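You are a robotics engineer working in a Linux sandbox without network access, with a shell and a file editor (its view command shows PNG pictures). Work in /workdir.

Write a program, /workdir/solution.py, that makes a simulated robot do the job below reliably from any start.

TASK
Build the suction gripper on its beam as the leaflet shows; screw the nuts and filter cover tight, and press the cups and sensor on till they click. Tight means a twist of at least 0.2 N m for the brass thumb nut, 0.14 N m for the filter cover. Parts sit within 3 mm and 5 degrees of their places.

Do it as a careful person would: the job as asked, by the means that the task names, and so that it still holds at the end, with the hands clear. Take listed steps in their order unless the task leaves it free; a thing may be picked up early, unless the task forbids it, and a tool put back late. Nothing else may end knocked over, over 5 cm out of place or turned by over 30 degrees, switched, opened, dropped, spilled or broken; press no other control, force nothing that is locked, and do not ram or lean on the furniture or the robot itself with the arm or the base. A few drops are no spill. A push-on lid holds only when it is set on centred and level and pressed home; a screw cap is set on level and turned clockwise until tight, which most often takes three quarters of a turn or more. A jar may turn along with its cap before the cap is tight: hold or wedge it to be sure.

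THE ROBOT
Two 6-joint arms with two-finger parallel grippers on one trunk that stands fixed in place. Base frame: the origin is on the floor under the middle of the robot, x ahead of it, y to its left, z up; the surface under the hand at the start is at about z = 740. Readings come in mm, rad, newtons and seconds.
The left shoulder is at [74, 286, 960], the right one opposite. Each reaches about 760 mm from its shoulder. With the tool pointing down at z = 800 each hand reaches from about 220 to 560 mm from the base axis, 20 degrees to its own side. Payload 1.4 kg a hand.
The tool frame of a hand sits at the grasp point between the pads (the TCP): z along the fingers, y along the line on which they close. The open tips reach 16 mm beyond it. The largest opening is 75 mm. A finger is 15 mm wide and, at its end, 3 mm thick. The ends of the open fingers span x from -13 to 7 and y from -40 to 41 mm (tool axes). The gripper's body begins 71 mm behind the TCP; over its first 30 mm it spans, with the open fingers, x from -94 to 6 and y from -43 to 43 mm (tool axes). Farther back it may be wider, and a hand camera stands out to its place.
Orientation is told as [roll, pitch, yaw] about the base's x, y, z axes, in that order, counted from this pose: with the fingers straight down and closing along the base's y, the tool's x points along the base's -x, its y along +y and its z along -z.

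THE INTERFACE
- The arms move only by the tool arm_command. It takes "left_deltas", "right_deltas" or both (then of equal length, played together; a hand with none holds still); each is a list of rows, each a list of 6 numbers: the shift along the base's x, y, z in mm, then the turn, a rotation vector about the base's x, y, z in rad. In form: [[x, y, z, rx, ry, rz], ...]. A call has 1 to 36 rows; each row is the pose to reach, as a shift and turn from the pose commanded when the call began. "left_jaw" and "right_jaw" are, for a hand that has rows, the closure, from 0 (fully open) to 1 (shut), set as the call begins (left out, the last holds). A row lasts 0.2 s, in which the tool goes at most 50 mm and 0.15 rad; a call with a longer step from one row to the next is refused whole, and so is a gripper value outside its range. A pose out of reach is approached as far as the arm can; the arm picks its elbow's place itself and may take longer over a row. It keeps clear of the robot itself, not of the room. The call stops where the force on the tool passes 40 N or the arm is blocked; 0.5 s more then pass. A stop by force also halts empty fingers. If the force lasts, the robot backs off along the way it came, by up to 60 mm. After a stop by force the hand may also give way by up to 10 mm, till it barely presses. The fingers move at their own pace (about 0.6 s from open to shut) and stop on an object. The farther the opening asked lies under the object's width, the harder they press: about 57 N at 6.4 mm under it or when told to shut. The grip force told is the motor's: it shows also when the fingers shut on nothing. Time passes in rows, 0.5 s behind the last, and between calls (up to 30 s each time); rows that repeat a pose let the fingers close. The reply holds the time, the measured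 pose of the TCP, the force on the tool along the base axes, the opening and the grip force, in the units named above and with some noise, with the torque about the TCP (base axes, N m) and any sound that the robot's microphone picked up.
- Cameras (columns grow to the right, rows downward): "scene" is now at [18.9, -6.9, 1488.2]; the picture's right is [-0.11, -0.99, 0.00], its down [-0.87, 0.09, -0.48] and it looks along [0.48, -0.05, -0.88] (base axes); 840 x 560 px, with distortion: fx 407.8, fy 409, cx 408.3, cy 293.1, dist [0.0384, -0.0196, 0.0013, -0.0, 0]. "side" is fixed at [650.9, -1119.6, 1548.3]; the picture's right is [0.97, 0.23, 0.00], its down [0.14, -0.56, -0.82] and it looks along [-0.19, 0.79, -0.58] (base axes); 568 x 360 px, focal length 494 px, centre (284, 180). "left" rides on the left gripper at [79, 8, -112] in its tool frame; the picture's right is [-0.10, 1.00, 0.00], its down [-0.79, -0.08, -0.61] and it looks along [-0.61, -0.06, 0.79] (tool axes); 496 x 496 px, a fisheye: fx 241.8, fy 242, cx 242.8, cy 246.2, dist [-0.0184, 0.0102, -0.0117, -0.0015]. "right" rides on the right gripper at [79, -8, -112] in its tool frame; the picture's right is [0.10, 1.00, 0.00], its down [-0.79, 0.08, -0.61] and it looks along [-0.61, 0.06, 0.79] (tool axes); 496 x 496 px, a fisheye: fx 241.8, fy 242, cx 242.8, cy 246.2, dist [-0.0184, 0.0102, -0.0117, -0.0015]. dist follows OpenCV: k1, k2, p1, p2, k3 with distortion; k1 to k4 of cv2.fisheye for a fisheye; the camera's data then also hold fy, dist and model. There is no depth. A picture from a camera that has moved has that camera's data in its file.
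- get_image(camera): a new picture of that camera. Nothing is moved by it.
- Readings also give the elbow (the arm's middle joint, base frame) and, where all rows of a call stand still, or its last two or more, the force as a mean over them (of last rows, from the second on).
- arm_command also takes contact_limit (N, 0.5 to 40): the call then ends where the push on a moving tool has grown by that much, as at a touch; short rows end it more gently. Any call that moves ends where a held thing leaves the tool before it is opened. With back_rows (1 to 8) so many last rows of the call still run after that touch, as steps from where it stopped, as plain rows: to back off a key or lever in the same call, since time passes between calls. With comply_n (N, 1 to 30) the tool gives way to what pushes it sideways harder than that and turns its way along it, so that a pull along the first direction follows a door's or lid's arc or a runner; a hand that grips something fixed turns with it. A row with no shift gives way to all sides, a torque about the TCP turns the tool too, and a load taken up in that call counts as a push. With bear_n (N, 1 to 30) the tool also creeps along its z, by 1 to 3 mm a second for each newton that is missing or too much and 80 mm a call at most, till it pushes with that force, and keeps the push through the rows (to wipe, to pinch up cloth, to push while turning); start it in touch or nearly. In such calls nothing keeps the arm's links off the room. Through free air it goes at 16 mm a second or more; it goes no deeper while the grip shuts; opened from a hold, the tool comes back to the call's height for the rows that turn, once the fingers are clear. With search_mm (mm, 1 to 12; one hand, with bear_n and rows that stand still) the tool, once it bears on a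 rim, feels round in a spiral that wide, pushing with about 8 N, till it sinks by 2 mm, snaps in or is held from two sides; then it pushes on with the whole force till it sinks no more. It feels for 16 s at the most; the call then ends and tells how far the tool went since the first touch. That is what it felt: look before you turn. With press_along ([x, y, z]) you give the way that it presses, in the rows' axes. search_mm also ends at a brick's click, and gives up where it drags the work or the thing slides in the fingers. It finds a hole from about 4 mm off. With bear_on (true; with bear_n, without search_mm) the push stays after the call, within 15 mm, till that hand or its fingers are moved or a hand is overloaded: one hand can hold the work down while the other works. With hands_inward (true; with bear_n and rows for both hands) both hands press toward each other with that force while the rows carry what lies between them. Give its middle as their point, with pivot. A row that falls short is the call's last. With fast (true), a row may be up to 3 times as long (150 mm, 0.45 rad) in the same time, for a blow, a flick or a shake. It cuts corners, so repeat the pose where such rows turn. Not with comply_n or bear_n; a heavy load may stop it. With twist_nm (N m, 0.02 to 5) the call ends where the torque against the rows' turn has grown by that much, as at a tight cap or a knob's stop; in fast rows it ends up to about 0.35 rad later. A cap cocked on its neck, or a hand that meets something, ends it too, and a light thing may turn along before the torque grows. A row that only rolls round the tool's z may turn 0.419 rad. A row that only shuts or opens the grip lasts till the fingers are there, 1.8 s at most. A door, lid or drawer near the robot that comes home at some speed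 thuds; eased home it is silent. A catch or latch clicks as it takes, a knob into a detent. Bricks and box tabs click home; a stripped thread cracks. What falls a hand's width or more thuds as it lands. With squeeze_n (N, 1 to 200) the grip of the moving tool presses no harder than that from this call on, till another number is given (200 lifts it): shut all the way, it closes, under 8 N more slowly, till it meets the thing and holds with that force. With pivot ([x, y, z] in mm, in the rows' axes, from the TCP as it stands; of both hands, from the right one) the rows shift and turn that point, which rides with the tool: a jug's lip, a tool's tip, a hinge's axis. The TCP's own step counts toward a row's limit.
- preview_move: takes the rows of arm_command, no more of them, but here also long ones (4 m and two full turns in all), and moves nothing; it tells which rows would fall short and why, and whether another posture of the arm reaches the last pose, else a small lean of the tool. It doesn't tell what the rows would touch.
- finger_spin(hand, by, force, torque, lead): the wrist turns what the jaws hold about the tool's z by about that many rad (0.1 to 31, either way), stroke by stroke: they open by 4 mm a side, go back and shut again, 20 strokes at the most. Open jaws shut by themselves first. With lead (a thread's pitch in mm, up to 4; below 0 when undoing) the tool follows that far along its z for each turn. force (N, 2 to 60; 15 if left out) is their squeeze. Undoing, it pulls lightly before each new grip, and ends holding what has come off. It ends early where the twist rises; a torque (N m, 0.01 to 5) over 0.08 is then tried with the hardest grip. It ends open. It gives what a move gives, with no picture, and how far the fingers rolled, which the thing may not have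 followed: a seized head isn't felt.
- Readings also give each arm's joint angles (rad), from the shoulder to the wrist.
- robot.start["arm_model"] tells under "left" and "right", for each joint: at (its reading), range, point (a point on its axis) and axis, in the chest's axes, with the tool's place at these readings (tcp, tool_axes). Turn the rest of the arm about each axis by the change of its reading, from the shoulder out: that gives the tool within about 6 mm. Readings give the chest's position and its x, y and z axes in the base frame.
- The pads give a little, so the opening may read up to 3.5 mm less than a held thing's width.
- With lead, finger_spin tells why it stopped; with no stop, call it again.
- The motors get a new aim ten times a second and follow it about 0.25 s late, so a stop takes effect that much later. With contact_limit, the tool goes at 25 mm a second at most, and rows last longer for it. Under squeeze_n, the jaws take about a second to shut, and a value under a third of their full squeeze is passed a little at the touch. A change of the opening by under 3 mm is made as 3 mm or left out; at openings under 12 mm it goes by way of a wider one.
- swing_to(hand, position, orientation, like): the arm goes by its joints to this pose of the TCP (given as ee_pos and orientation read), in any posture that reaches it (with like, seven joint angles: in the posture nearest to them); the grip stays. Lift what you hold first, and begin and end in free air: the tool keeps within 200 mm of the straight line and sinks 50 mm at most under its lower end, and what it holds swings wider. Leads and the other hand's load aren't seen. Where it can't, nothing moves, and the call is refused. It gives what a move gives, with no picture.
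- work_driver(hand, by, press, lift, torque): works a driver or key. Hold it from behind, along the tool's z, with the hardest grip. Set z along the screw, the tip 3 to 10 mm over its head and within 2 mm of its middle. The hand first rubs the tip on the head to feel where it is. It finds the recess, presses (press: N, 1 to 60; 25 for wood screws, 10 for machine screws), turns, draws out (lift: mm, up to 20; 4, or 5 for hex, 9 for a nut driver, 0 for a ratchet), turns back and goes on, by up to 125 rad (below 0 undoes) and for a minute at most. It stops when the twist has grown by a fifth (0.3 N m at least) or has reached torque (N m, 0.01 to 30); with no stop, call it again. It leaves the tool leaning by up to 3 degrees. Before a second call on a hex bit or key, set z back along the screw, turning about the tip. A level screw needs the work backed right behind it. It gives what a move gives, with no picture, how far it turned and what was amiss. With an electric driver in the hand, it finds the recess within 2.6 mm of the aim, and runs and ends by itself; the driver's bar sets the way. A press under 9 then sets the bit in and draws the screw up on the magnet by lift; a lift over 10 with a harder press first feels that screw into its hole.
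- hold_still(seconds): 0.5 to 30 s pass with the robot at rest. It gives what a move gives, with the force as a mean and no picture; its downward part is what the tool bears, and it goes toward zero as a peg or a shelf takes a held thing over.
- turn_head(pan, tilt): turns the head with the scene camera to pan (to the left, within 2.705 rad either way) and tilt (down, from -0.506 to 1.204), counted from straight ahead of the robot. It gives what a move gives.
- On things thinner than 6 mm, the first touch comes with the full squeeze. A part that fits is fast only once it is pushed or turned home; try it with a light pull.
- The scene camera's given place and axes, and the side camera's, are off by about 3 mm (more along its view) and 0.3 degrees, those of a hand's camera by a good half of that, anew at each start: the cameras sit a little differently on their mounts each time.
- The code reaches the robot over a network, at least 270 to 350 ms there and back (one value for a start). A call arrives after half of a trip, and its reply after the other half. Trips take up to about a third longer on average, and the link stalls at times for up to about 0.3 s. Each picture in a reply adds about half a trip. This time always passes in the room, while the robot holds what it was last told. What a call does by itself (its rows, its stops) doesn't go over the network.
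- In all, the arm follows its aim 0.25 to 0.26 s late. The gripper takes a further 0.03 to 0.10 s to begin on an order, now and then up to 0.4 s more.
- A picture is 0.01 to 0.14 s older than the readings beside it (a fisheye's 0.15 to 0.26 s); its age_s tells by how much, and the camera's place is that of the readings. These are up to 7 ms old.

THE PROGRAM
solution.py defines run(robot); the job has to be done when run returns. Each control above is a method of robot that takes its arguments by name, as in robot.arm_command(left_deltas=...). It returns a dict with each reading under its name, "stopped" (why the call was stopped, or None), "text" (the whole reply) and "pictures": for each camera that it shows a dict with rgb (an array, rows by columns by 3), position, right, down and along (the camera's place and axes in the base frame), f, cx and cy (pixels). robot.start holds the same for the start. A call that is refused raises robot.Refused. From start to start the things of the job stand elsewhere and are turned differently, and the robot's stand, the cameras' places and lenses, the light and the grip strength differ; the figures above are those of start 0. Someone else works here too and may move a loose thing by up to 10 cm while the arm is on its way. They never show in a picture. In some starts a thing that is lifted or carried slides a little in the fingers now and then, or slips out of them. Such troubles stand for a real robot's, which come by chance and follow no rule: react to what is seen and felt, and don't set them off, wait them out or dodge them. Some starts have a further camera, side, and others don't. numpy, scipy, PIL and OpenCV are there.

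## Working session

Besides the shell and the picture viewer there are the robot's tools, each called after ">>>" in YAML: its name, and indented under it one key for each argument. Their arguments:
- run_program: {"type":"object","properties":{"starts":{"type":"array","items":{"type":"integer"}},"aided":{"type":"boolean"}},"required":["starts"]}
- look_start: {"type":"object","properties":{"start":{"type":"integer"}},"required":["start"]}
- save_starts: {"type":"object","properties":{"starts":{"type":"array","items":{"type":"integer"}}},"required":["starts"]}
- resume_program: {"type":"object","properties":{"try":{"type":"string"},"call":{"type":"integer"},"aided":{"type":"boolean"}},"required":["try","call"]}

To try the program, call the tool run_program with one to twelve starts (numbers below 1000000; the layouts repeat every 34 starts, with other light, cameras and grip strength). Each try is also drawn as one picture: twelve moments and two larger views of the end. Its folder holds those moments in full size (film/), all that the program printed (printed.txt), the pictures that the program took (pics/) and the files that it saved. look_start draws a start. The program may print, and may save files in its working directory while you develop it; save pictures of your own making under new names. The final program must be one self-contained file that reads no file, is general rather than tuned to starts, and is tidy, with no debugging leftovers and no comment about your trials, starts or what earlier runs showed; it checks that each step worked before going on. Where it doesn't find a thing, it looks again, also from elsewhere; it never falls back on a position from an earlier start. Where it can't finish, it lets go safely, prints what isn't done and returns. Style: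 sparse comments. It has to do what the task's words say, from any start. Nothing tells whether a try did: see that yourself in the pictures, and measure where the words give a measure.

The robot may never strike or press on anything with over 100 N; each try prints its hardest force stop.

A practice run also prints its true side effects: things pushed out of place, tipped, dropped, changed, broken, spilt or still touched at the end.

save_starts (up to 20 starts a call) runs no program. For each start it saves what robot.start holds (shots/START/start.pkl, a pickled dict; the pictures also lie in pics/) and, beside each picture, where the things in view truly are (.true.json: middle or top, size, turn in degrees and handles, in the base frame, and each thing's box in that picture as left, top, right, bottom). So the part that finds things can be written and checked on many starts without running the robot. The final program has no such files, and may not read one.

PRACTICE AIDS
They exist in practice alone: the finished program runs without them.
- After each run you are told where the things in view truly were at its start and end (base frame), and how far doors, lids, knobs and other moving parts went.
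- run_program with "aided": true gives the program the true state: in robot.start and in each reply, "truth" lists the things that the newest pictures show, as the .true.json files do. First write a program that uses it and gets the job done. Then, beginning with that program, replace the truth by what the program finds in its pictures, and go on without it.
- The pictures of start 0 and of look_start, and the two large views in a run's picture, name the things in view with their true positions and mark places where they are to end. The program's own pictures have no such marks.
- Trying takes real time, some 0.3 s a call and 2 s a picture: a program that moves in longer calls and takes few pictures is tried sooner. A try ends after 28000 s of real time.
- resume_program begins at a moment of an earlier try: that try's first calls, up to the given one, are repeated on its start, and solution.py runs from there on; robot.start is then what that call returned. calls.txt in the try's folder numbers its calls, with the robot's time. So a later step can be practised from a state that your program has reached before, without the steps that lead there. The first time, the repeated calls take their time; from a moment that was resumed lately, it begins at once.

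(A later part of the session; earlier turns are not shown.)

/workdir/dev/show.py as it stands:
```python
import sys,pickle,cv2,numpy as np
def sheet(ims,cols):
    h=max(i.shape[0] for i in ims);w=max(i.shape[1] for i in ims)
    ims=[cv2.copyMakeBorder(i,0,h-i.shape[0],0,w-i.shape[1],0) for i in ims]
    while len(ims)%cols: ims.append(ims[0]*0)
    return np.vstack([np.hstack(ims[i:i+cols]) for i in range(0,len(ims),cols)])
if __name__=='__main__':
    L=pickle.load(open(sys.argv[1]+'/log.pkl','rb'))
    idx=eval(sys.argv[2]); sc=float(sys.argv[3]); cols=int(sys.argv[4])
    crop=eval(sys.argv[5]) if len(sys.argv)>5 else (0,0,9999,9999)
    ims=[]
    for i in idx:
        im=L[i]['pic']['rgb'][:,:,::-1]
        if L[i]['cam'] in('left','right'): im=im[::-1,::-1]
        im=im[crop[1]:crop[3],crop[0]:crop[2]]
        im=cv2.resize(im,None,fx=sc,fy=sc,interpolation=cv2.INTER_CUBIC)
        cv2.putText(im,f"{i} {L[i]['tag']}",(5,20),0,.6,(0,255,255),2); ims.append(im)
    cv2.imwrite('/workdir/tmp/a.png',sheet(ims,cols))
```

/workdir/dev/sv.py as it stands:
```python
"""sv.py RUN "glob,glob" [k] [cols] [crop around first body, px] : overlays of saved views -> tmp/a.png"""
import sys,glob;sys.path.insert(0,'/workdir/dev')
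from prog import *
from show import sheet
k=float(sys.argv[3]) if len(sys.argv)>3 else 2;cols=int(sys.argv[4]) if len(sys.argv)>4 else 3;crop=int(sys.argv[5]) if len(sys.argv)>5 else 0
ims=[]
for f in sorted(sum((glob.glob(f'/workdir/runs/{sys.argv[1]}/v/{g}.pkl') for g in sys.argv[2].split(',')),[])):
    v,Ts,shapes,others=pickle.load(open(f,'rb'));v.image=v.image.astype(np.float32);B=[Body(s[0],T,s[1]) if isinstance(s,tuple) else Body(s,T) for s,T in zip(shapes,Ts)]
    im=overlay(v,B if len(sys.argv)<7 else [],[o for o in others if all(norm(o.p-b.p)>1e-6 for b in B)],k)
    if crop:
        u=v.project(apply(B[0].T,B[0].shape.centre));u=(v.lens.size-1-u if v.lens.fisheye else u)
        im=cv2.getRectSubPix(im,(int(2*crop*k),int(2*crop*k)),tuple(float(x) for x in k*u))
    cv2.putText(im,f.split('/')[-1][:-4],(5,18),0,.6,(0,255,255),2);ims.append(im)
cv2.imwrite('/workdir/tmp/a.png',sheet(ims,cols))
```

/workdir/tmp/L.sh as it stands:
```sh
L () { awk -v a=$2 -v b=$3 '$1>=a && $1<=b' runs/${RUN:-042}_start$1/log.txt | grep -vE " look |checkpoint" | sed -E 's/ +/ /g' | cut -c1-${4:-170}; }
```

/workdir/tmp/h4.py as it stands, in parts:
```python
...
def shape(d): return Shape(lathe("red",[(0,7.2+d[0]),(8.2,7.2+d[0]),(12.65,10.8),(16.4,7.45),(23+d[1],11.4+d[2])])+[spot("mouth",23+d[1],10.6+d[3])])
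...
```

View /workdir/tmp/a.png

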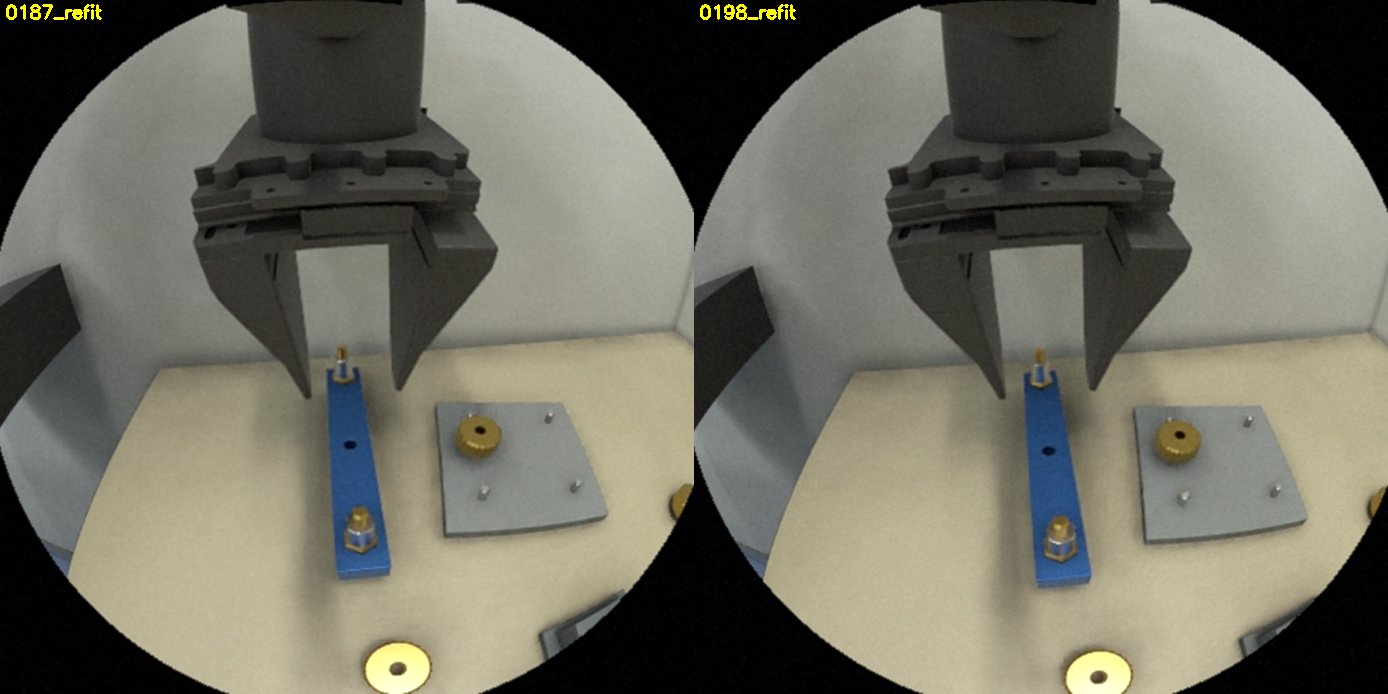

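```bash
cd /workdir; . tmp/L.sh; L 31 122 137; L 1 368 412 | grep -v blob; python3 dev/sv.py 042_start31 "0128*" 2.5 1 70; cp tmp/a.png tmp/a1.png; python3 dev/sv.py 042_start1 "036[5-9]*held,037*held,0389*,0399*,0405*,0409*,044*refit" 2.5 5 60; python3 -c "
import cv2,numpy as np
a=cv2.imread('tmp/a1.png');b=cv2.imread('tmp/a.png');print(a.shape,b.shape)
c=np.zeros((a.shape[0],b.shape[1],3),np.uint8);c[:,:a.shape[1]]=a;cv2.imwrite('tmp/a.png',np.vstack([c,b]))"
```

```text
 122 265.3 at grasp [ 0.03 0.11 0.64 -0.06 -0.05 0.07]
 123 267.4 closed 24.2 27.7 [([564.0, 130.0, 747.0], 0, 87.0, [740.0, 754.0])]
 126 275.6 ! stopped=stopped in row 5 (left hand): the held thing left the tool; the commanded pose is now the measured one stopped in row 5 (left hand)=the held thing le
 128 276.7 held nut 0.03 67 [ 0.11 -0.07 0.13 0.01 0.02 -0. ] 0.0 range 0.0 -0.0
 128 276.7 slid? 0.05 69 [-0.38 0.15 -1.29 -1.94 -1.99 0.01]
 128 276.7 absent? nut [371.21 -14.26 765.72] 0.03 67.0 0.45
 128 276.7 TROUBLE Moved('the nut is not in the fingers')
 136 296.5 blob ['nut', 'sensor'] 0 [368.3 -16.01] 0.89 0.65 ('nut', array([368.3, -16.5, 747. ]), 0)
 136 296.5 ===== 1.4 cross arm at [319. 243.] tilt 0 left h((0, 0, 22), 0, 0) o38 pick(-91,20) -> SEAT [494. 113.] (-0,20)
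 369 821.4 held sensor 0.5 86 [ 0.21 -0.08 -0.06 0.03 0.15 -0.03] 33.3 range 0.0 -0.0
 369 821.4 slid? 0.82 37 [ 0.19 0.08 -1.21 0.01 19.03 -0.29]
 373 828.3 hover [1.25 0. ] [ 1.37 -0.02 12.17] [18.77 0.41] []
 374 831.4 read [-17.76 3.08 -3.65]
 375 831.4 held sensor 0.78 53 [ 0.6 -0.07 -0.48 -0.08 -0.4 -0.07] 33.3 range 0.0 -0.0
 375 831.4 twirl sensor [-16.42 2.4 -3.2 ] 3.72 [-5.1 0.48 7.8 ] 33.3 []
 376 834.3 TROUBLE Moved('the sensor has turned in the fingers')
 379 838.2 held sensor 0.75 65 [ 0.21 -0.04 0. -0.07 0.1 -0.06] 33.3 range 0.0 -0.0
 379 838.2 ===== unload 4.6 sensor at [573. 233.] tilt 5 left h((0, 0, 20), 1, 0) o48 pick(-0,50) -> [477.5 110. ] (-30,50)
 383 846.8 held sensor 0.42 64 [ 0.1 -0.1 0.41 0.09 0.04 -0.01] 33.3 range 0.0 -0.0
 383 846.8 slid? 0.66 34 [-0.19 0.09 0.48 0.6 1.07 0.03]
 385 851.6 put 739.21 [-1.1 1.2 3.2]
 389 857.5 refit sensor 0.35 111 [ 4.01 -1.28 0.3 -0. 0. -0.5 ] [476.51 108.24 755.05]
 389 857.5 absent? sensor [476.51 108.24 755.05] 0.35 111.43 1.0
 389 857.5 flipped? 0.86 82
 389 857.5 TROUBLE Moved('the sensor lies the other way up')
 397 878.6 ===== 16.1 sensor at [478. 110.] tilt 180 left h((0, 0, 20), 1, 0) o50 pick(-30,55) -> [377.5 177.5] (15,-20)
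 399 898.0 refit sensor 0.45 59 [ 0.05 -0.43 0.1 -0.05 -0.11 0.21] [477.6 109.85 755.05]
 399 898.0 flipped? 0.78 75
 399 898.0 TROUBLE Moved('the sensor lies the other way up')
 401 902.7 ===== 0.3 sensor at [478. 109.] tilt 1 left h((0, 0, 20), 1, 0) o50 pick(-30,25) -> SEAT [594. 230.] (-0,25)
 403 905.8 refit sensor 0.5 142 [-0.25 0.35 -0.1 -0. -0. -0.06] [478.17 109.07 757.97]
 405 908.9 refit sensor 0.49 141 [ 0.03 0.34 -0.09 0. 0. -0.15] [477.92 109.42 757.87]
 405 908.9 flipped? 0.91 109
 405 908.9 TROUBLE Moved('the sensor lies the other way up')
 407 913.4 ===== 16.0 sensor at [478. 110.] tilt 179 left h((0, 0, 20), 1, 0) o50 pick(-30,55) -> [377.5 177.5] (15,-20)
 409 928.8 refit sensor 0.85 58 [ 0.16 -0.51 0.41 -0.16 -0.08 0.06] [477.96 109.73 757.17]
 411 931.9 refit sensor 0.66 54 [-0.27 -0.34 0.25 0.21 0.36 0.11] [478.12 109.22 757.59]
 411 931.9 absent? cup [360.35 113.64 751.53] 0.2 35.0 1.0
(350, 350, 3) (600, 1500, 3)
```

View /workdir/tmp/a.png

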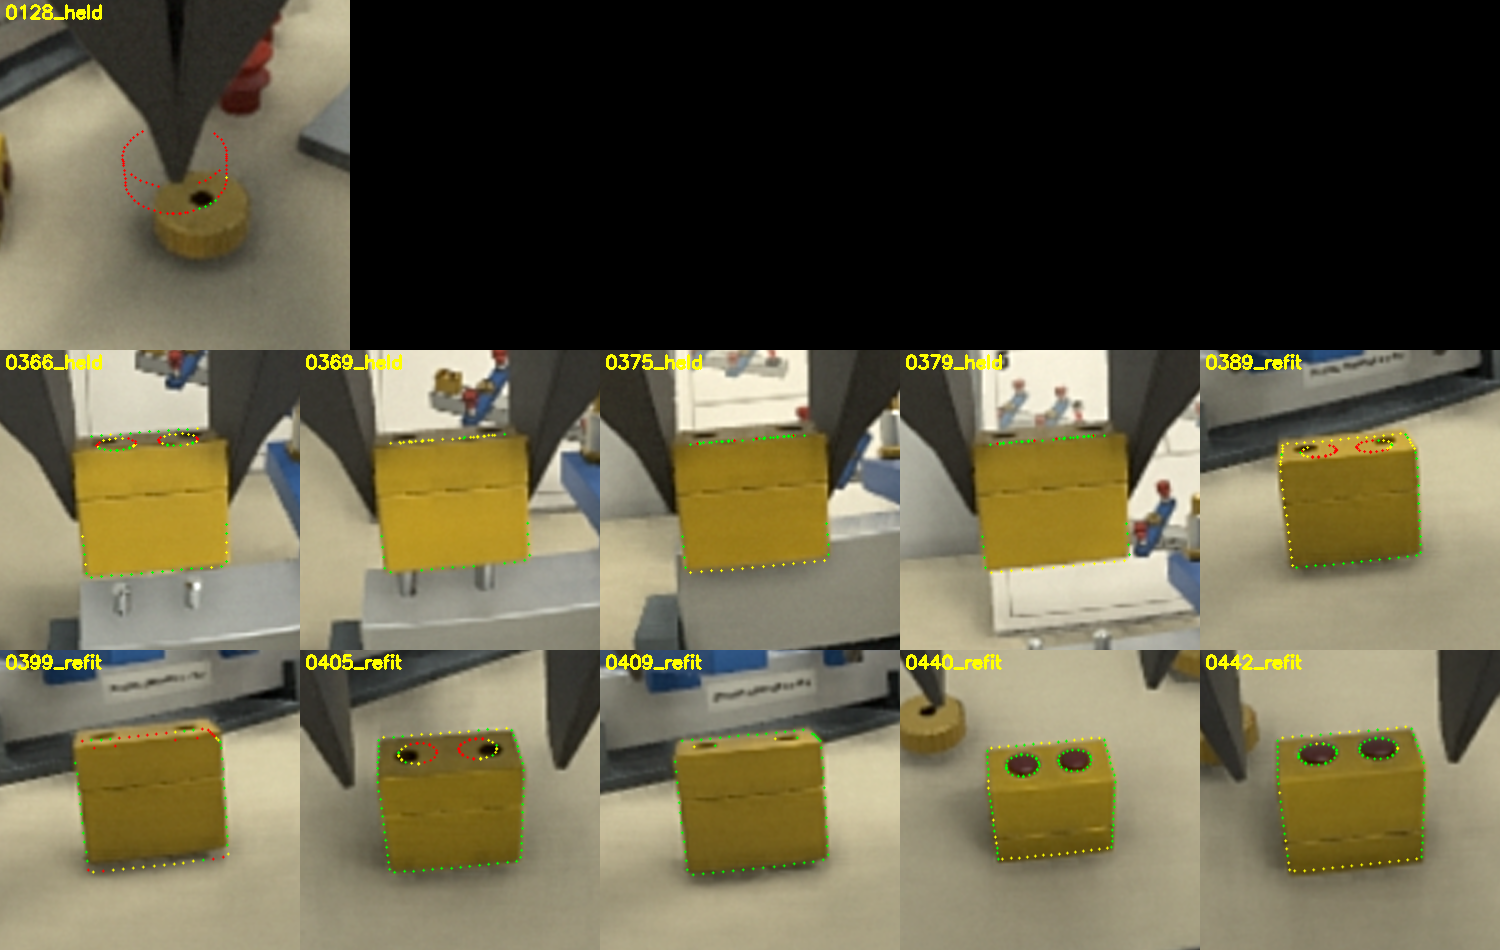

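```bash
cd /workdir; . tmp/L.sh; grep -a "blob.*'sensor', arr" runs/042_start1/log.txt | cut -c1-150; L 1 333 366; python3 dev/sv.py 042_start1 "033[4-9]*,034*,035*,0360*" 2.5 5 60
```

```text
  30   65.5   blob ['nut', 'sensor'] 0 [ 471.77 -272.12] 0.89 0.72 ('sensor', array([ 471.7, -272.8,  749. ]), 90)
  37  100.7   blob ['nut', 'sensor'] 0 [ 471.81 -272.91] 0.89 0.73 ('sensor', array([ 471.7, -272.7,  749. ]), 90)
 397  878.6   blob ['nut', 'sensor'] 0 [479.13 109.33] 0.89 0.72 ('sensor', array([477.6, 109.9, 755.1]), 180)
 333 739.4 measure cover 0.87 117 [-0.26 -0.01 -0.3 -0.45 0.05 0.14]
 333 739.4 ===== 9.0 sensor at [ 472. -273.] tilt 90 right h((0, 0, 20), 1, 0) o50 pick(-49,-20) -> [477.5 110. ] (0,55)
 335 750.2 refit sensor 0.77 56 [-0.18 -0.24 0.04 -0. -0.11 -0.15] [ 471.67 -272.74 749. ]
 337 753.3 refit sensor 0.55 55 [-0.6 0.36 -0.03 -0.18 -0.42 -0.3 ] [ 471.5 -272.98 749.04]
 343 763.6 at grasp [-0.4 0.67 -0.22 0.65 -0.29 -0.45]
 344 765.7 closed 33.6 40.2 []
 348 775.5 search 0.44 917 0.65 902 [-1.01 1.39 0.36 0.14 -0.12 -0.25]
 348 775.5 held sensor 0.46 38 [-0.2 0.2 -1.19 0.18 -0.01 -0.06] 33.6 range 0.0 -0.0
 348 775.5 slid? 0.67 34 [-0.19 0.26 -1.89 -0.24 -1.34 -0.02]
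 351 783.1 put 739.99 [-2.5 -2.4 2.9]
 355 788.9 refit sensor 0.34 102 [ 9.77 -1.74 0.25 -0. -0. 0.01] [480.46 105.49 755.05]
 355 788.9 absent? sensor [480.46 105.49 755.05] 0.34 102.46 1.0
 355 788.9 flipped? 0.54 64
 355 788.9 ===== 0.4 sensor at [490. 104.] tilt 0 left h((0, 0, 20), 1, 0) o50 pick(-1,25) -> SEAT [594. 230.] (-0,25)
 358 799.1 refit sensor 0.34 141 [-2.16 -0.57 0.02 0. 0. -0.94] [490.23 103.75 755.3 ]
 358 799.1 absent? sensor [490.23 103.75 755.3 ] 0.34 142.0 0.89
 358 799.1 flipped? 0.41 109
 360 802.2 refit sensor 0.31 142 [-0.33 -0.1 -0. 0. 0. -0.09] [488.07 103.18 755.32]
 360 802.2 absent? sensor [488.07 103.18 755.32] 0.31 142.0 0.97
 360 802.2 flipped? 0.45 110
 361 805.1 at grasp [ 0.27 0.82 0.6 -0.06 -0.23 0.14]
 362 807.2 closed 33.3 40.8 []
 366 815.2 held sensor 0.23 113 [ 0.26 0.13 -0.15 0.16 -0.06 -0.13] 33.3 range 0.0 -0.0
 366 815.2 slid? 0.62 86 [ 0.48 -0.36 0.39 0.34 10.92 -0.21]
```

View /workdir/tmp/a.png

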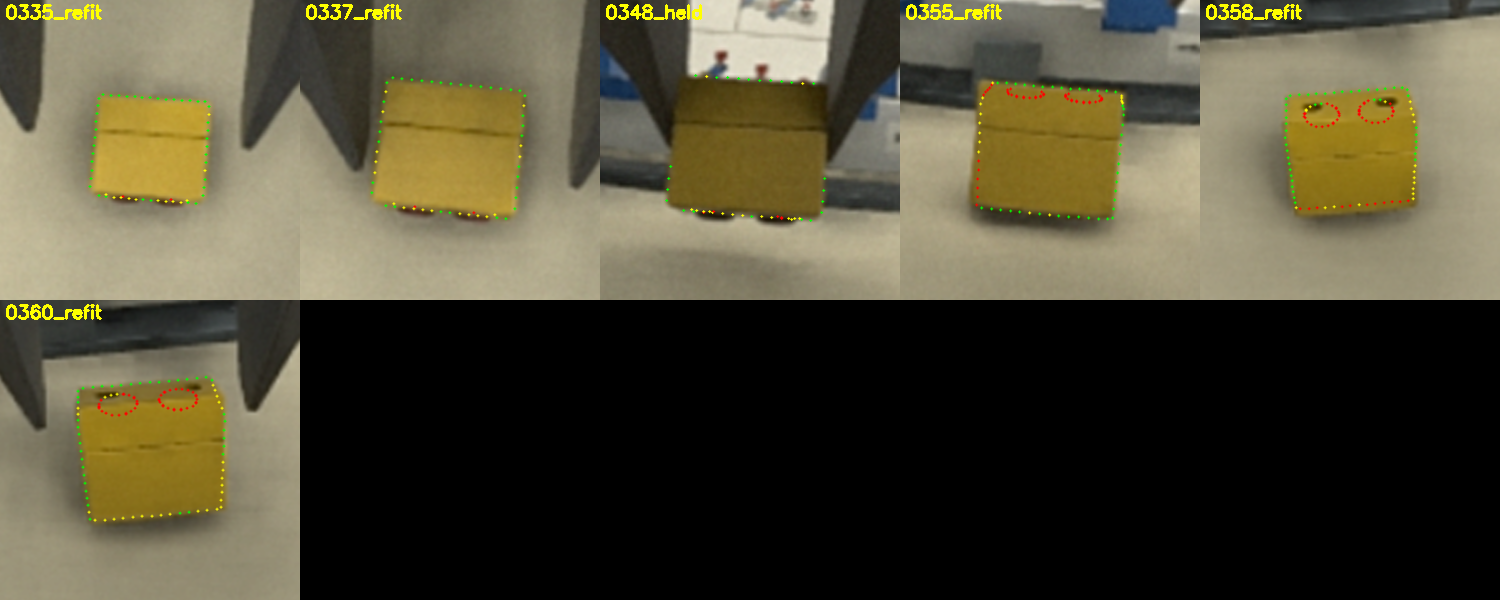

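```bash
cd /workdir; df -h . | tail -1; wc -l src/*; cat src/50_plan*
```

```text
/dev/vda        252G   25G   57G  31% /
   189 src/00_geom.py
   409 src/10_vision.py
   102 src/20_models.py
   432 src/30_arm.py
   289 src/40_world.py
   405 src/50_plan.py
   789 src/60_job.py
  2615 total


# ---------------------------------------------------------------- planning

GRIP = np.array([1.0, 0, 8])    # tool axes: the middle of a hold
TIP = np.array([6.0, 0, 15.5])  # where the shut fingers press
NAIL = np.array([2.0, 0, 16])   # and the middle of their end
LEAN_STEP = rad(5)
LEANS, HEADINGS = np.arange(-7, 14) * LEAN_STEP, rad(np.arange(-180, 180, 7.5))
RELAY = 3.0                     # cost of setting a part down and taking it up again

# A handle closes along one of the part's axes, or on something round where the axis is None.
Handle = namedtuple("Handle", "point axis width cost lift", defaults=(0, 0))
HANDLES = {
    "cross arm": [Handle((0, y, 22), 0, 22, cost) for y, cost in ((0, 0), (-28, 2), (28, 2), (-56, 6), (56, 6))]
    + [Handle((0, y, 35), None, 10.6, 7) for y in (-NIPPLE_Y, NIPPLE_Y)],
    "nut": [Handle((0, 0, 13), None, 25.5), Handle((0, 0, 13), None, 25.5, 2, 4.5), Handle((0, 0, 7), 2, 13.9, 5)],
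    "cup": [Handle((0, 0, 13), None, 22.8), Handle((0, 0, 13), None, 22.8, 2, 5.5), Handle((0, 0, 11.5), 2, 23, 5)],
    "filter": [Handle((0, 0, 16), None, 16), Handle((0, 0, 16), None, 16, 2, 5.5), Handle((0, 0, 11), 2, 22, 4)],
    "cover": [Handle((0, 0, 24), None, 29.6), Handle((0, 0, 17.7), 2, 35.4, 4)],
    "sensor": [Handle((0, 0, 20), 1, 33.8), Handle((0, 0, 20), 0, 18, 0.5), Handle((0, 0, 15), 2, 29.8, 3)],
}
Hold = namedtuple("Hold", "arm handle opening point headings costs")
Move = namedtuple("Move", "cost part hold heading lean seat spot end_heading end_lean", defaults=(None,) * 8)
Drag = namedtuple("Drag", "cost part arm point heading lean roll shift")
NO_MOVE = Move(np.inf)


def cheapest(moves):
    return min(moves, key=lambda move: move.cost, default=NO_MOVE)


def lowest_index(costs):
    return np.unravel_index(costs.argmin(), costs.shape)


def grasp_pose(point, heading, lean, reach=GRIP, roll=0.0):
    return tool_pose(point, heading, lean, roll) @ pose(None, -reach)


def heading_and_lean(T):
    along = T[:3, 2] @ rz(yaw_of(T))
    return yaw_of(T), np.arctan2(along[0], -along[2])


@functools.lru_cache(None)
def hand_cloud(hand, opening, closed=None):
    """Points on the fingers, open and closed, on the gripper's body, the camera and the wrist, in tool axes."""
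    z = np.arange(16, -72, -3.0)
    back, front, thick = (np.interp(-z, -FINGER[:, 0], FINGER[:, k]) for k in (1, 2, 3))
    faces = [0 * z + opening / 2, thick + opening / 2] + ([0 * z + closed / 2] if closed else [])
    fingers = [np.c_[x, s * y, z] for s in (-1, 1) for x in (back, front) for y in faces]
    tips = corners((-0.5, 2, 4.5), (-opening / 2 - 1, opening / 2 + 1), [16])
    across = np.linspace(-44, 44, 15)
    body = [corners(np.linspace(-94, 13, 16), across, [-69]), corners((-94, 13), across, (-76, -84, -92, -100)),
            corners(np.linspace(-82, 1, 8), (-44, 44), (-84, -100))]
    camera = apply(nominal_mount(SIDE[hand]), corners((-12, -4, 4, 12), (-12, -4, 4, 12), (-22, -10, 2)))
    wrist = WRIST + 58 * unit(corners(*[(-3, -1, 1, 3)] * 3))
    return np.vstack(fingers + [tips] + body + [camera, wrist]).astype(np.float32)


class Relief:
    """Height map of the table, widened by several margins."""

    MARGINS = (0, 2.5, 5, 7.5, 10)

    def __init__(self, world, without=(), ghosts=()):
        heights, bodies = world.ground(), world.bodies(*without, *world.leaflet) + list(ghosts)
        for body in bodies:
            draw(heights, body)
        self.levels, self.wall = [cv2.dilate(heights, disc(margin)) for margin in self.MARGINS], world.wall
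        self.roofs = [body for body in bodies if isinstance(body, Seat) and body.kind == "cross arm"]

    def overhang(self, part):
        """The cost of lifting a part from beside or under the cross arms."""
        X = apply(part.T, part.shape.edges(UP)[0])
        X = X[X[:, 2] < TABLE + BEAM_TOP + 5]
        X[:, 2] = TABLE + BEAM_TOP + 5
        room = min([roof.shape.distance(apply(inv(roof.T), X)).min(initial=99) for roof in self.roofs] + [99])
        return np.inf if room < 1 and part.centre[2] < TABLE + BEAM_TOP else 0.1 * max(8 - room, 0)**2

    @staticmethod
    def place(poses, cloud):
        poses = poses.astype(np.float32)
        return cloud @ poses[:, :3, :3].transpose(0, 2, 1) + poses[:, None, :3, 3]

    def clearance(self, poses, cloud):
        """Room round the cloud at each pose; room under it counts for more than room beside it."""
        X = self.place(poses, cloud)
        (i, j), z = cells(X), X[..., 2]
        room, near = np.full(z.shape, 12.0), z - self.levels[-1][i, j] < 5
        i, j, z = i[near], j[near], z[near]
        room[near] = np.min([np.hypot(max(margin - CELL / 2, 0), 2.5 * np.maximum(z - heights[i, j], 0))
                             for margin, heights in zip(self.MARGINS, self.levels)], 0)
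        return np.minimum(room.min(1), 0.5 * (self.wall - X[..., 1].max(1)))

    def headroom(self, poses, cloud):
        X = self.place(poses, cloud)
        return (X[..., 2] - cv2.dilate(self.levels[-1], disc(10))[cells(X)]).min(1)


def lean_cost(lean):
    return ((lean - rad(18)) / rad(28))**2


def rate(arm, relief, point, headings, gaps, reach=GRIP, fine=False, roll=0.0):
    """How awkward it is to have the hand at a point, for each heading and lean; fine work wants a well bent elbow."""
    T = np.tile(np.eye(4), (len(headings), len(LEANS), 1, 1))
    leaning = np.array([tool_pose(0, 0, lean, roll)[:3, :3] for lean in LEANS])
    T[..., :3, :3] = np.array([rz(h) for h in headings])[:, None] @ leaning
    T[..., :3, 3] = point - T[..., :3, :3] @ reach
    slack = np.minimum(arm.slack(T), arm.slack(raised(T, 30)) + 0.06)
    room = np.zeros(slack.shape)
    room[slack > 0.12] = relief.clearance(T[slack > 0.12], hand_cloud(arm.name, *map(round, gaps)))
    turn = wrap(headings - bearing(point - shoulder(arm.name)))[:, None]
    costs = lean_cost(LEANS) + (turn / rad(75))**2 + 20 * np.maximum(0.45 - slack, 0)**2 + 0.14 * np.maximum(7.5 - room, 0)**2
    costs = costs + 12 * np.maximum((1.1 if fine else 0.95) - inverse(arm.name, T)[..., 2], 0)**2
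    for spot, heading, lean in arm.failures:
        if norm(spot[:2] - point[:2]) < 25:
            costs = costs + 4 * np.exp(-(wrap(headings - heading)[:, None] / rad(35))**2 - ((LEANS - lean) / rad(20))**2)
    return np.where(room > 1.5, costs, np.inf)


def closings(part, handle):
    """Where the fingers take a handle, and the headings at which they close level on it."""
    point, axis = apply(part.T, handle.point), part.T[:3, 2]
    point[2] = max(point[2], apply(part.T, part.shape.hull)[:, 2].min() + 12.5) + handle.lift
    if handle.axis is None:
        return point, HEADINGS if abs(axis[2]) > 0.97 else bearing(axis) + np.array([0, np.pi])
    across = part.T[:3, handle.axis]
    return point, bearing(across) + np.array([-0.5, 0.5] if abs(across[2]) < 0.25 else []) * np.pi


def tippings(part, heading):
    """Ways to set down a part held at this heading: lean steps to make, the tip that leaves it at rest, and the cost."""
    ahead, aside, up = part.T[:3, 2] @ rz(heading)
    if part.upright or abs(aside) > 0.3:
        return [(0, 0.0, 0.0)]
    ways = []
    for rest in (0, np.pi / 2, -np.pi / 2, np.pi):
        tip = wrap(np.arctan2(ahead, up) - rest)
        for steps in range(-len(LEANS) + 1, len(LEANS)):
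            short = abs(tip - steps * LEAN_STEP)
            if short < rad(19) and abs(steps) <= abs(tip) / LEAN_STEP + 0.5:
                ways.append((steps, tip, (short / rad(14))**2))
    return ways


def stepped(costs, steps):
    """Costs over the leans, read so many steps further on."""
    k = np.arange(len(LEANS)) + steps
    return np.where((k >= 0) & (k < len(LEANS)), costs[..., k % len(LEANS)], np.inf)


class Planner:
    """Chooses hands, holds and places for the things as they stand now."""

    def __init__(self, world, arms):
        self.world, self.arms, self.relief, self.placings = world, arms, Relief(world), {}

    def holds(self, part, relief):
        found, best, overhang = [], np.inf, relief.overhang(part)
        for handle, (spare, extra) in itertools.product(HANDLES[part.kind], ((16, 0), (9, 1.5))):
            point, headings = closings(part, handle)
            extra += handle.cost + overhang
            if len(headings) == 0 or extra == np.inf or (len(headings) > 2 and best < extra + 1):
                continue
            trailing = (part.centre - point)[:2] @ [np.cos(headings), np.sin(headings)] < -15
            for arm in self.arms:
                costs = rate(arm, relief, point, headings, (handle.width + spare, handle.width - 2)) + extra
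                costs[np.ix_(trailing, LEANS > rad(31))] = np.inf
                if np.isfinite(costs.min()):
                    found.append(Hold(arm, handle, handle.width + spare, point, headings, costs))
                    best = min(best, costs.min())
        return found

    def effort(self, part, relief):
        """The cost of the easiest hold on a part."""
        return min([hold.costs.min() for hold in self.holds(part, relief)] + [np.inf])

    def placing(self, seat, arm, handle, turn):
        """Headings and costs for holding a part at its seat, with room to turn it to and fro."""
        key = seat, arm, handle, turn
        if key not in self.placings:
            point, headings = closings(Part(seat.kind, seat.home @ pose(rz(turn))), handle)
            costs = sum(rate(arm, self.relief, point, headings + swing, [handle.width + 12], fine=True) for swing in (-0.22, 0.22))
            self.placings[key] = headings, costs + 3.0 * (LEANS < 0)
        return self.placings[key]

    def ease(self, seat):
        handles = [handle for handle in HANDLES[seat.kind] if handle.cost < 3]
        return min(self.placing(seat, arm, handle, 0)[1].min() + handle.cost for arm in self.arms for handle in handles)

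    def direct(self, part, holds, seat):
        """The best way to carry a part to its seat in one hold."""
        moves = []
        for hold in holds if part.upright else ():
            if part.kind in ROUND:
                headings, costs = self.placing(seat, hold.arm, hold.handle, 0)
                total = hold.costs.min(0) + costs.min(0)
                k = total.argmin()
                moves.append(Move(total[k], part, hold, hold.headings[hold.costs[:, k].argmin()], LEANS[k],
                                  seat, None, headings[costs[:, k].argmin()], LEANS[k]))
            for turn in (0, np.pi) if hold.handle.axis is not None and hold.handle.cost < 3 else ():
                headings, costs = self.placing(seat, hold.arm, hold.handle, turn)
                i, k = lowest_index(hold.costs + costs)
                moves.append(Move(hold.costs[i, k] + costs[i, k], part, hold, hold.headings[i], LEANS[k],
                                  seat, None, headings[i], LEANS[k]))
        return cheapest(moves)

    def ghosts(self, kind, bars=None):
        """What will stand on the beam, or on some of its cross arms, by the last part of a kind."""
        order = list(NEEDED)
        return [seat for seat in self.world.seats if not seat.filled and order.index(seat.kind) <= order.index(kind)
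                and (bars is None or any(abs(seat.p[1] - bar.p[1]) < 20 for bar in bars))]

    def spots(self, without):
        """Free places on the table, and a map of the room round each cell."""
        taken = np.zeros(GRID.shape[:2], np.float32)
        for body in self.world.bodies(without) + self.ghosts("sensor"):
            draw(taken, body)
        room = cv2.distanceTransform(((taken == 0) & self.world.top).astype(np.uint8), cv2.DIST_L2, 5) * CELL
        reach = np.array([norm(GRID - shoulder(hand)[:2], axis=-1) for hand in SIDE])
        merit = np.where((room > 27) & (reach.min(0) < 620), np.minimum(room, 50) - 0.04 * abs(reach - 470).mean(0), -99)
        found = []
        while merit.max() > -99 and len(found) < 22:
            found.append(GRID[lowest_index(-merit)])
            merit[norm(GRID - found[-1], axis=-1) < 50] = -99
        return found, room

    def onward(self, part, relief, seats):
        """What it will cost to bring a part to one of the seats from where it would then rest."""
        holds, ease = self.holds(part, relief), min([*map(self.ease, seats), 50])
        relays = 2 + 2 * round(tilt_of(part.T) / (np.pi / 2))
        costs = [hold.costs.min() + relays * RELAY + ease for hold in holds] + [np.inf]
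        if part.upright:
            return min(costs + [self.direct(part, holds, seat).cost for seat in seats])
        for hold in holds:
            for heading, row in zip(hold.headings, hold.costs) if len(hold.headings) == 2 else ():
                costs += [(row + stepped(lean_cost(LEANS), steps)).min() + cost + RELAY + ease
                          for steps, tip, cost in tippings(part, heading)
                          if (ry(-tip) @ rz(-heading) @ part.T[:3, 2])[2] > 0.9]
        return min(costs)

    def puts(self, part, holds, spots):
        """Ways to set a part down elsewhere: the move, the part at rest there, and a key for its like."""
        relief, headings, tables = Relief(self.world, [part]), HEADINGS[::2], {}
        for hold in holds:
            spins = part.kind in ROUND and len(hold.headings) > 2
            for i in [None] if spins else np.argsort(hold.costs.min(1))[:2]:
                rows = hold.costs.argmin(0) if spins else np.full(len(LEANS), i)
                pick, heading = hold.costs[rows, np.arange(len(LEANS))], hold.headings[rows[0]]
                local = pose(rz(-heading)) @ shifted(part.T, -hold.point)
                for steps, tip, extra in tippings(part, heading):
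                    if not np.isfinite((pick + stepped(0 * LEANS, steps)).min()):
                        continue
                    tipped = pose(ry(-steps * LEAN_STEP)) @ local
                    height = max(round(0.5 - apply(tipped, part.shape.hull)[:, 2].min() / 2) * 2 - 1, 13)
                    rest = ry(-tip) @ local[:3, :3]
                    plain = part.kind in ROUND and rest[2, 2] > 0.9
                    for n, spot in enumerate(spots):
                        key = hold.arm, n, height, hold.opening
                        if key not in tables:
                            tables[key] = rate(hold.arm, relief, np.r_[spot, TABLE + height], headings, [hold.opening])
                        total = pick + stepped(tables[key], steps) + extra + RELAY
                        for j in [lowest_index(total)[0]] if plain else np.flatnonzero(np.isfinite(total.min(1))):
                            k, R = total[j].argmin(), rz(headings[j])
                            move = Move(total[j, k], part, hold, hold.headings[rows[k]], LEANS[k],
                                        None, spot, headings[j], LEANS[k] + steps * LEAN_STEP)
                            xy = spot + R[:2] @ apply(tipped, part.shape.centre)
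                            yield move, R @ rest, xy, (n, plain or tuple(np.round(5 * R @ rest)[:, 1:].flat))

    def relocation(self, part, holds, seats, in_the_way=False):
        """The best way to set a part down where it is easier to take to one of the seats."""
        later, (spots, room) = Relief(self.world, [part], self.ghosts(part.kind)), self.spots(None if in_the_way else part)
        outline, ease = part.shape.edges(UP)[0], min([*map(self.ease, seats), 50])
        best, known, staying = NO_MOVE, {}, self.onward(part, later, seats)
        for move, R, xy, key in sorted(self.puts(part, holds, spots), key=lambda put: put[0].cost):
            if move.cost + ease >= best.cost:
                break
            if move.cost + ease + (RELAY + 2) * (R[2, 2] < 0.9) >= best.cost:
                continue
            if key not in known:
                there = self.world.resting(part.kind, R, xy)
                free = room[cells(apply(there.T, outline))].min()
                known[key] = min(self.onward(there, later, seats), 99) + (max(36 - free, 0) / 14)**2 if free > 10 else np.inf
            if known[key] < min(staying, 99) - 1 or in_the_way:
                best = cheapest([best, move._replace(cost=move.cost + known[key])])
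        return best

    def open_seats(self, kind):
        return [seat for seat in self.world.seats if seat.kind == kind and not seat.filled]

    def clearing(self, part):
        """The best way to get a part away from where it is."""
        move = self.relocation(part, self.holds(part, Relief(self.world, [part])), self.open_seats(part.kind), True)
        return move if move.cost < 17 else cheapest([move, self.dragging(part)])

    def dragging(self, part):
        """The best way to slide a part, under the shut fingertips, to where it is easier to take."""
        relief, later = Relief(self.world, [part]), Relief(self.world, [part], self.ghosts(part.kind))
        outline, tops = apply(part.T, part.shape.edges(UP)[0]), np.zeros(GRID.shape[:2], np.float32)
        draw(tops, part)
        points = [part.centre + part.T[:3, 1] * y for y in ((0, -32, 32) if part.kind == "cross arm" else [0])]
        points = [np.r_[point[:2], tops[cells(point)] + 5] for point in points]
        starts = [(rate(arm, self.relief, point, HEADINGS, [0], NAIL, roll=roll) + abs(roll), arm, point, roll)
                  for arm in self.arms for point in points for roll in (0, -np.pi / 2, np.pi / 2)]
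        starts = [start for start in sorted(starts, key=lambda start: start[0].min())[:4] if np.isfinite(start[0].min())]
        blocks = [body for body in self.world.around(part) if body not in self.world.fitted]
        low = outline[outline[:, 2] > outline[:, 2].min() + 6][::3]

        def room(shift):
            return min([body.shape.distance(apply(inv(body.T), low + shift)).min() for body in blocks] + [30])

        def hardship(shift):
            there = Part(part.kind, shifted(part.T, shift))
            far = min(norm((there.centre - shoulder(hand))[:2]) for hand in SIDE)
            near_beam = max(130 - self.world.beam.shape.distance(apply(inv(self.world.beam.T), there.centre[None]))[0], 0)
            return min(self.effort(there, later), 14) + 0.02 * near_beam + 0.03 * max(far - 600, 0) + 0.1 * (30 - room(shift))

        best, here, least = NO_MOVE, hardship(0 * UP), min(room(0 * UP), 6) - 1
        for way in np.array([rz(angle)[:, 0] for angle in HEADINGS[::3]]) if starts else ():
            tables = [start[0] for start in starts]
            for length in range(15, 121, 15):
                if room(way * length) < least or not self.world.top[cells(outline + way * (length + 25))].all():
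                    break
                tables = [np.maximum(table, rate(arm, relief, point + way * length, HEADINGS, [0], NAIL, roll=roll))
                          if np.isfinite(table.min()) else table for table, (_, arm, point, roll) in zip(tables, starts)]
                n, i, k = lowest_index(np.array(tables))
                cost = tables[n][i, k] + 2 * RELAY + 0.01 * length
                if cost >= best.cost:
                    break
                there = hardship(way * length) if length % 30 == 0 else np.inf
                if there < here - 0.5:
                    _, arm, point, roll = starts[n]
                    best = cheapest([best, Drag(cost + there, part, arm, point, HEADINGS[i], LEANS[k], roll, way * length)])
        return best

    def unloading(self, arm, part, handle):
        """The best way to set down a part that is in the hand."""
        heading, lean = heading_and_lean(arm.tool)
        costs = np.where(abs(LEANS - lean) == abs(LEANS - lean).min(), 0, np.inf)[None]
        hold = Hold(arm, handle, handle.width + 14, apply(arm.tool, GRIP), np.array([heading]), costs)
        return self.relocation(part, [hold], self.open_seats(part.kind), True)

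    def next_move(self, kind):
        parts, seats = [part for part in self.world.loose if part.kind == kind], self.open_seats(kind)
        holds = [self.holds(part, Relief(self.world, [part])) for part in parts]
        effort = np.array([min([hold.costs.min() for hold in ways] + [200]) for ways in holds])
        direct = [[self.direct(part, ways, seat) for seat in seats] for part, ways in zip(parts, holds)]
        relayed = effort[:, None] + RELAY + np.minimum([self.ease(seat) for seat in seats], 200)
        costs = np.minimum([[move.cost for move in row] for row in direct], relayed + 1.5)
        due = np.array([seat.p[0] > max(other.p[0] for other in seats) - 50 for seat in seats])
        later = [self.effort(part, Relief(self.world, [part], self.ghosts(kind))) for part in parts]
        urge = np.minimum(later, effort + 20) - effort
        pairs = [(i, j) for i, j in zip(*linear_sum_assignment(costs * (1 + 0.2 * due) - np.outer(urge, due)))]
        for i, j in sorted(pairs, key=lambda p: (not due[p[1]], costs[p] - urge[p[0]])):
            move = direct[i][j]
            if move.cost > relayed[i, j] + 0.5:
                move = cheapest([move, self.relocation(parts[i], holds[i], [seats[j]])])
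            if effort[i] > 9 and np.isfinite(move.cost):
                move = cheapest([move, self.dragging(parts[i])])
            if np.isfinite(move.cost):
                return self.rescue(move) or move
        neighbours = {other for part in parts for other in self.world.loose
                      if other is not part and norm(other.centre - part.centre) < other.shape.radius + 50}
        return cheapest(map(self.clearing, [*parts, *neighbours]))

    def rescue(self, move):
        """A move for a part that this cross arm and what goes on it would shut in, or that is out of reach."""
        if isinstance(move, Drag) or move.seat is None or move.part.kind != "cross arm":
            return None
        bars, bare = self.world.bars + [move.seat], Relief(self.world, self.world.loose)
        for part in sorted(self.world.loose, key=lambda part: part.p[0]):
            if part is not move.part and part.centre[0] > self.world.beam.p[0] - 150:
                later = self.effort(part, Relief(self.world, [part], self.ghosts(part.kind, bars)))
                if later > 4 and (later > self.effort(part, Relief(self.world, [part])) + 1.5 or self.effort(part, bare) > 7):
                    clearing = self.clearing(part)
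                    if clearing.cost < 40:
                        return clearing
        return None

    def stance(self, point, seat):
        """The best hand for pressing at a point, with its heading and lean."""
        relief = Relief(self.world, [seat])
        tables = [rate(arm, relief, point, HEADINGS, [0], TIP, True) + 6 * np.maximum(rad(30) - LEANS, 0) for arm in self.arms]
        n, i, k = lowest_index(np.array(tables))
        if not np.isfinite(tables[n][i, k]):
            raise Trouble(f"no room to press the {seat.kind}")
        return self.arms[n], HEADINGS[i], LEANS[k]

    def sweep(self, seat, opening):
        """The best hand and lean for screwing a part, and the headings between which it turns."""
        relief, point, best = Relief(self.world, [seat]), apply(seat.home, HANDLES[seat.kind][0].point), (np.inf,)
        for arm in self.arms:
            costs = rate(arm, relief, point, HEADINGS, [opening]) + 3.0 * (LEANS < 0)
            for steps in range(3, 17):
                window = np.array([np.roll(costs, -n, 0) for n in range(steps + 1)])
                total = window.max(0) + window.mean(0) + 3 * (16 / steps - 1)
                i, k = lowest_index(total)
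                if total[i, k] < best[0]:
                    best = total[i, k], arm, LEANS[k], HEADINGS[i] + steps * rad(7.5), HEADINGS[i]
        if not np.isfinite(best[0]):
            raise Trouble(f"no room to turn the {seat.kind}")
        return best[1:]
```

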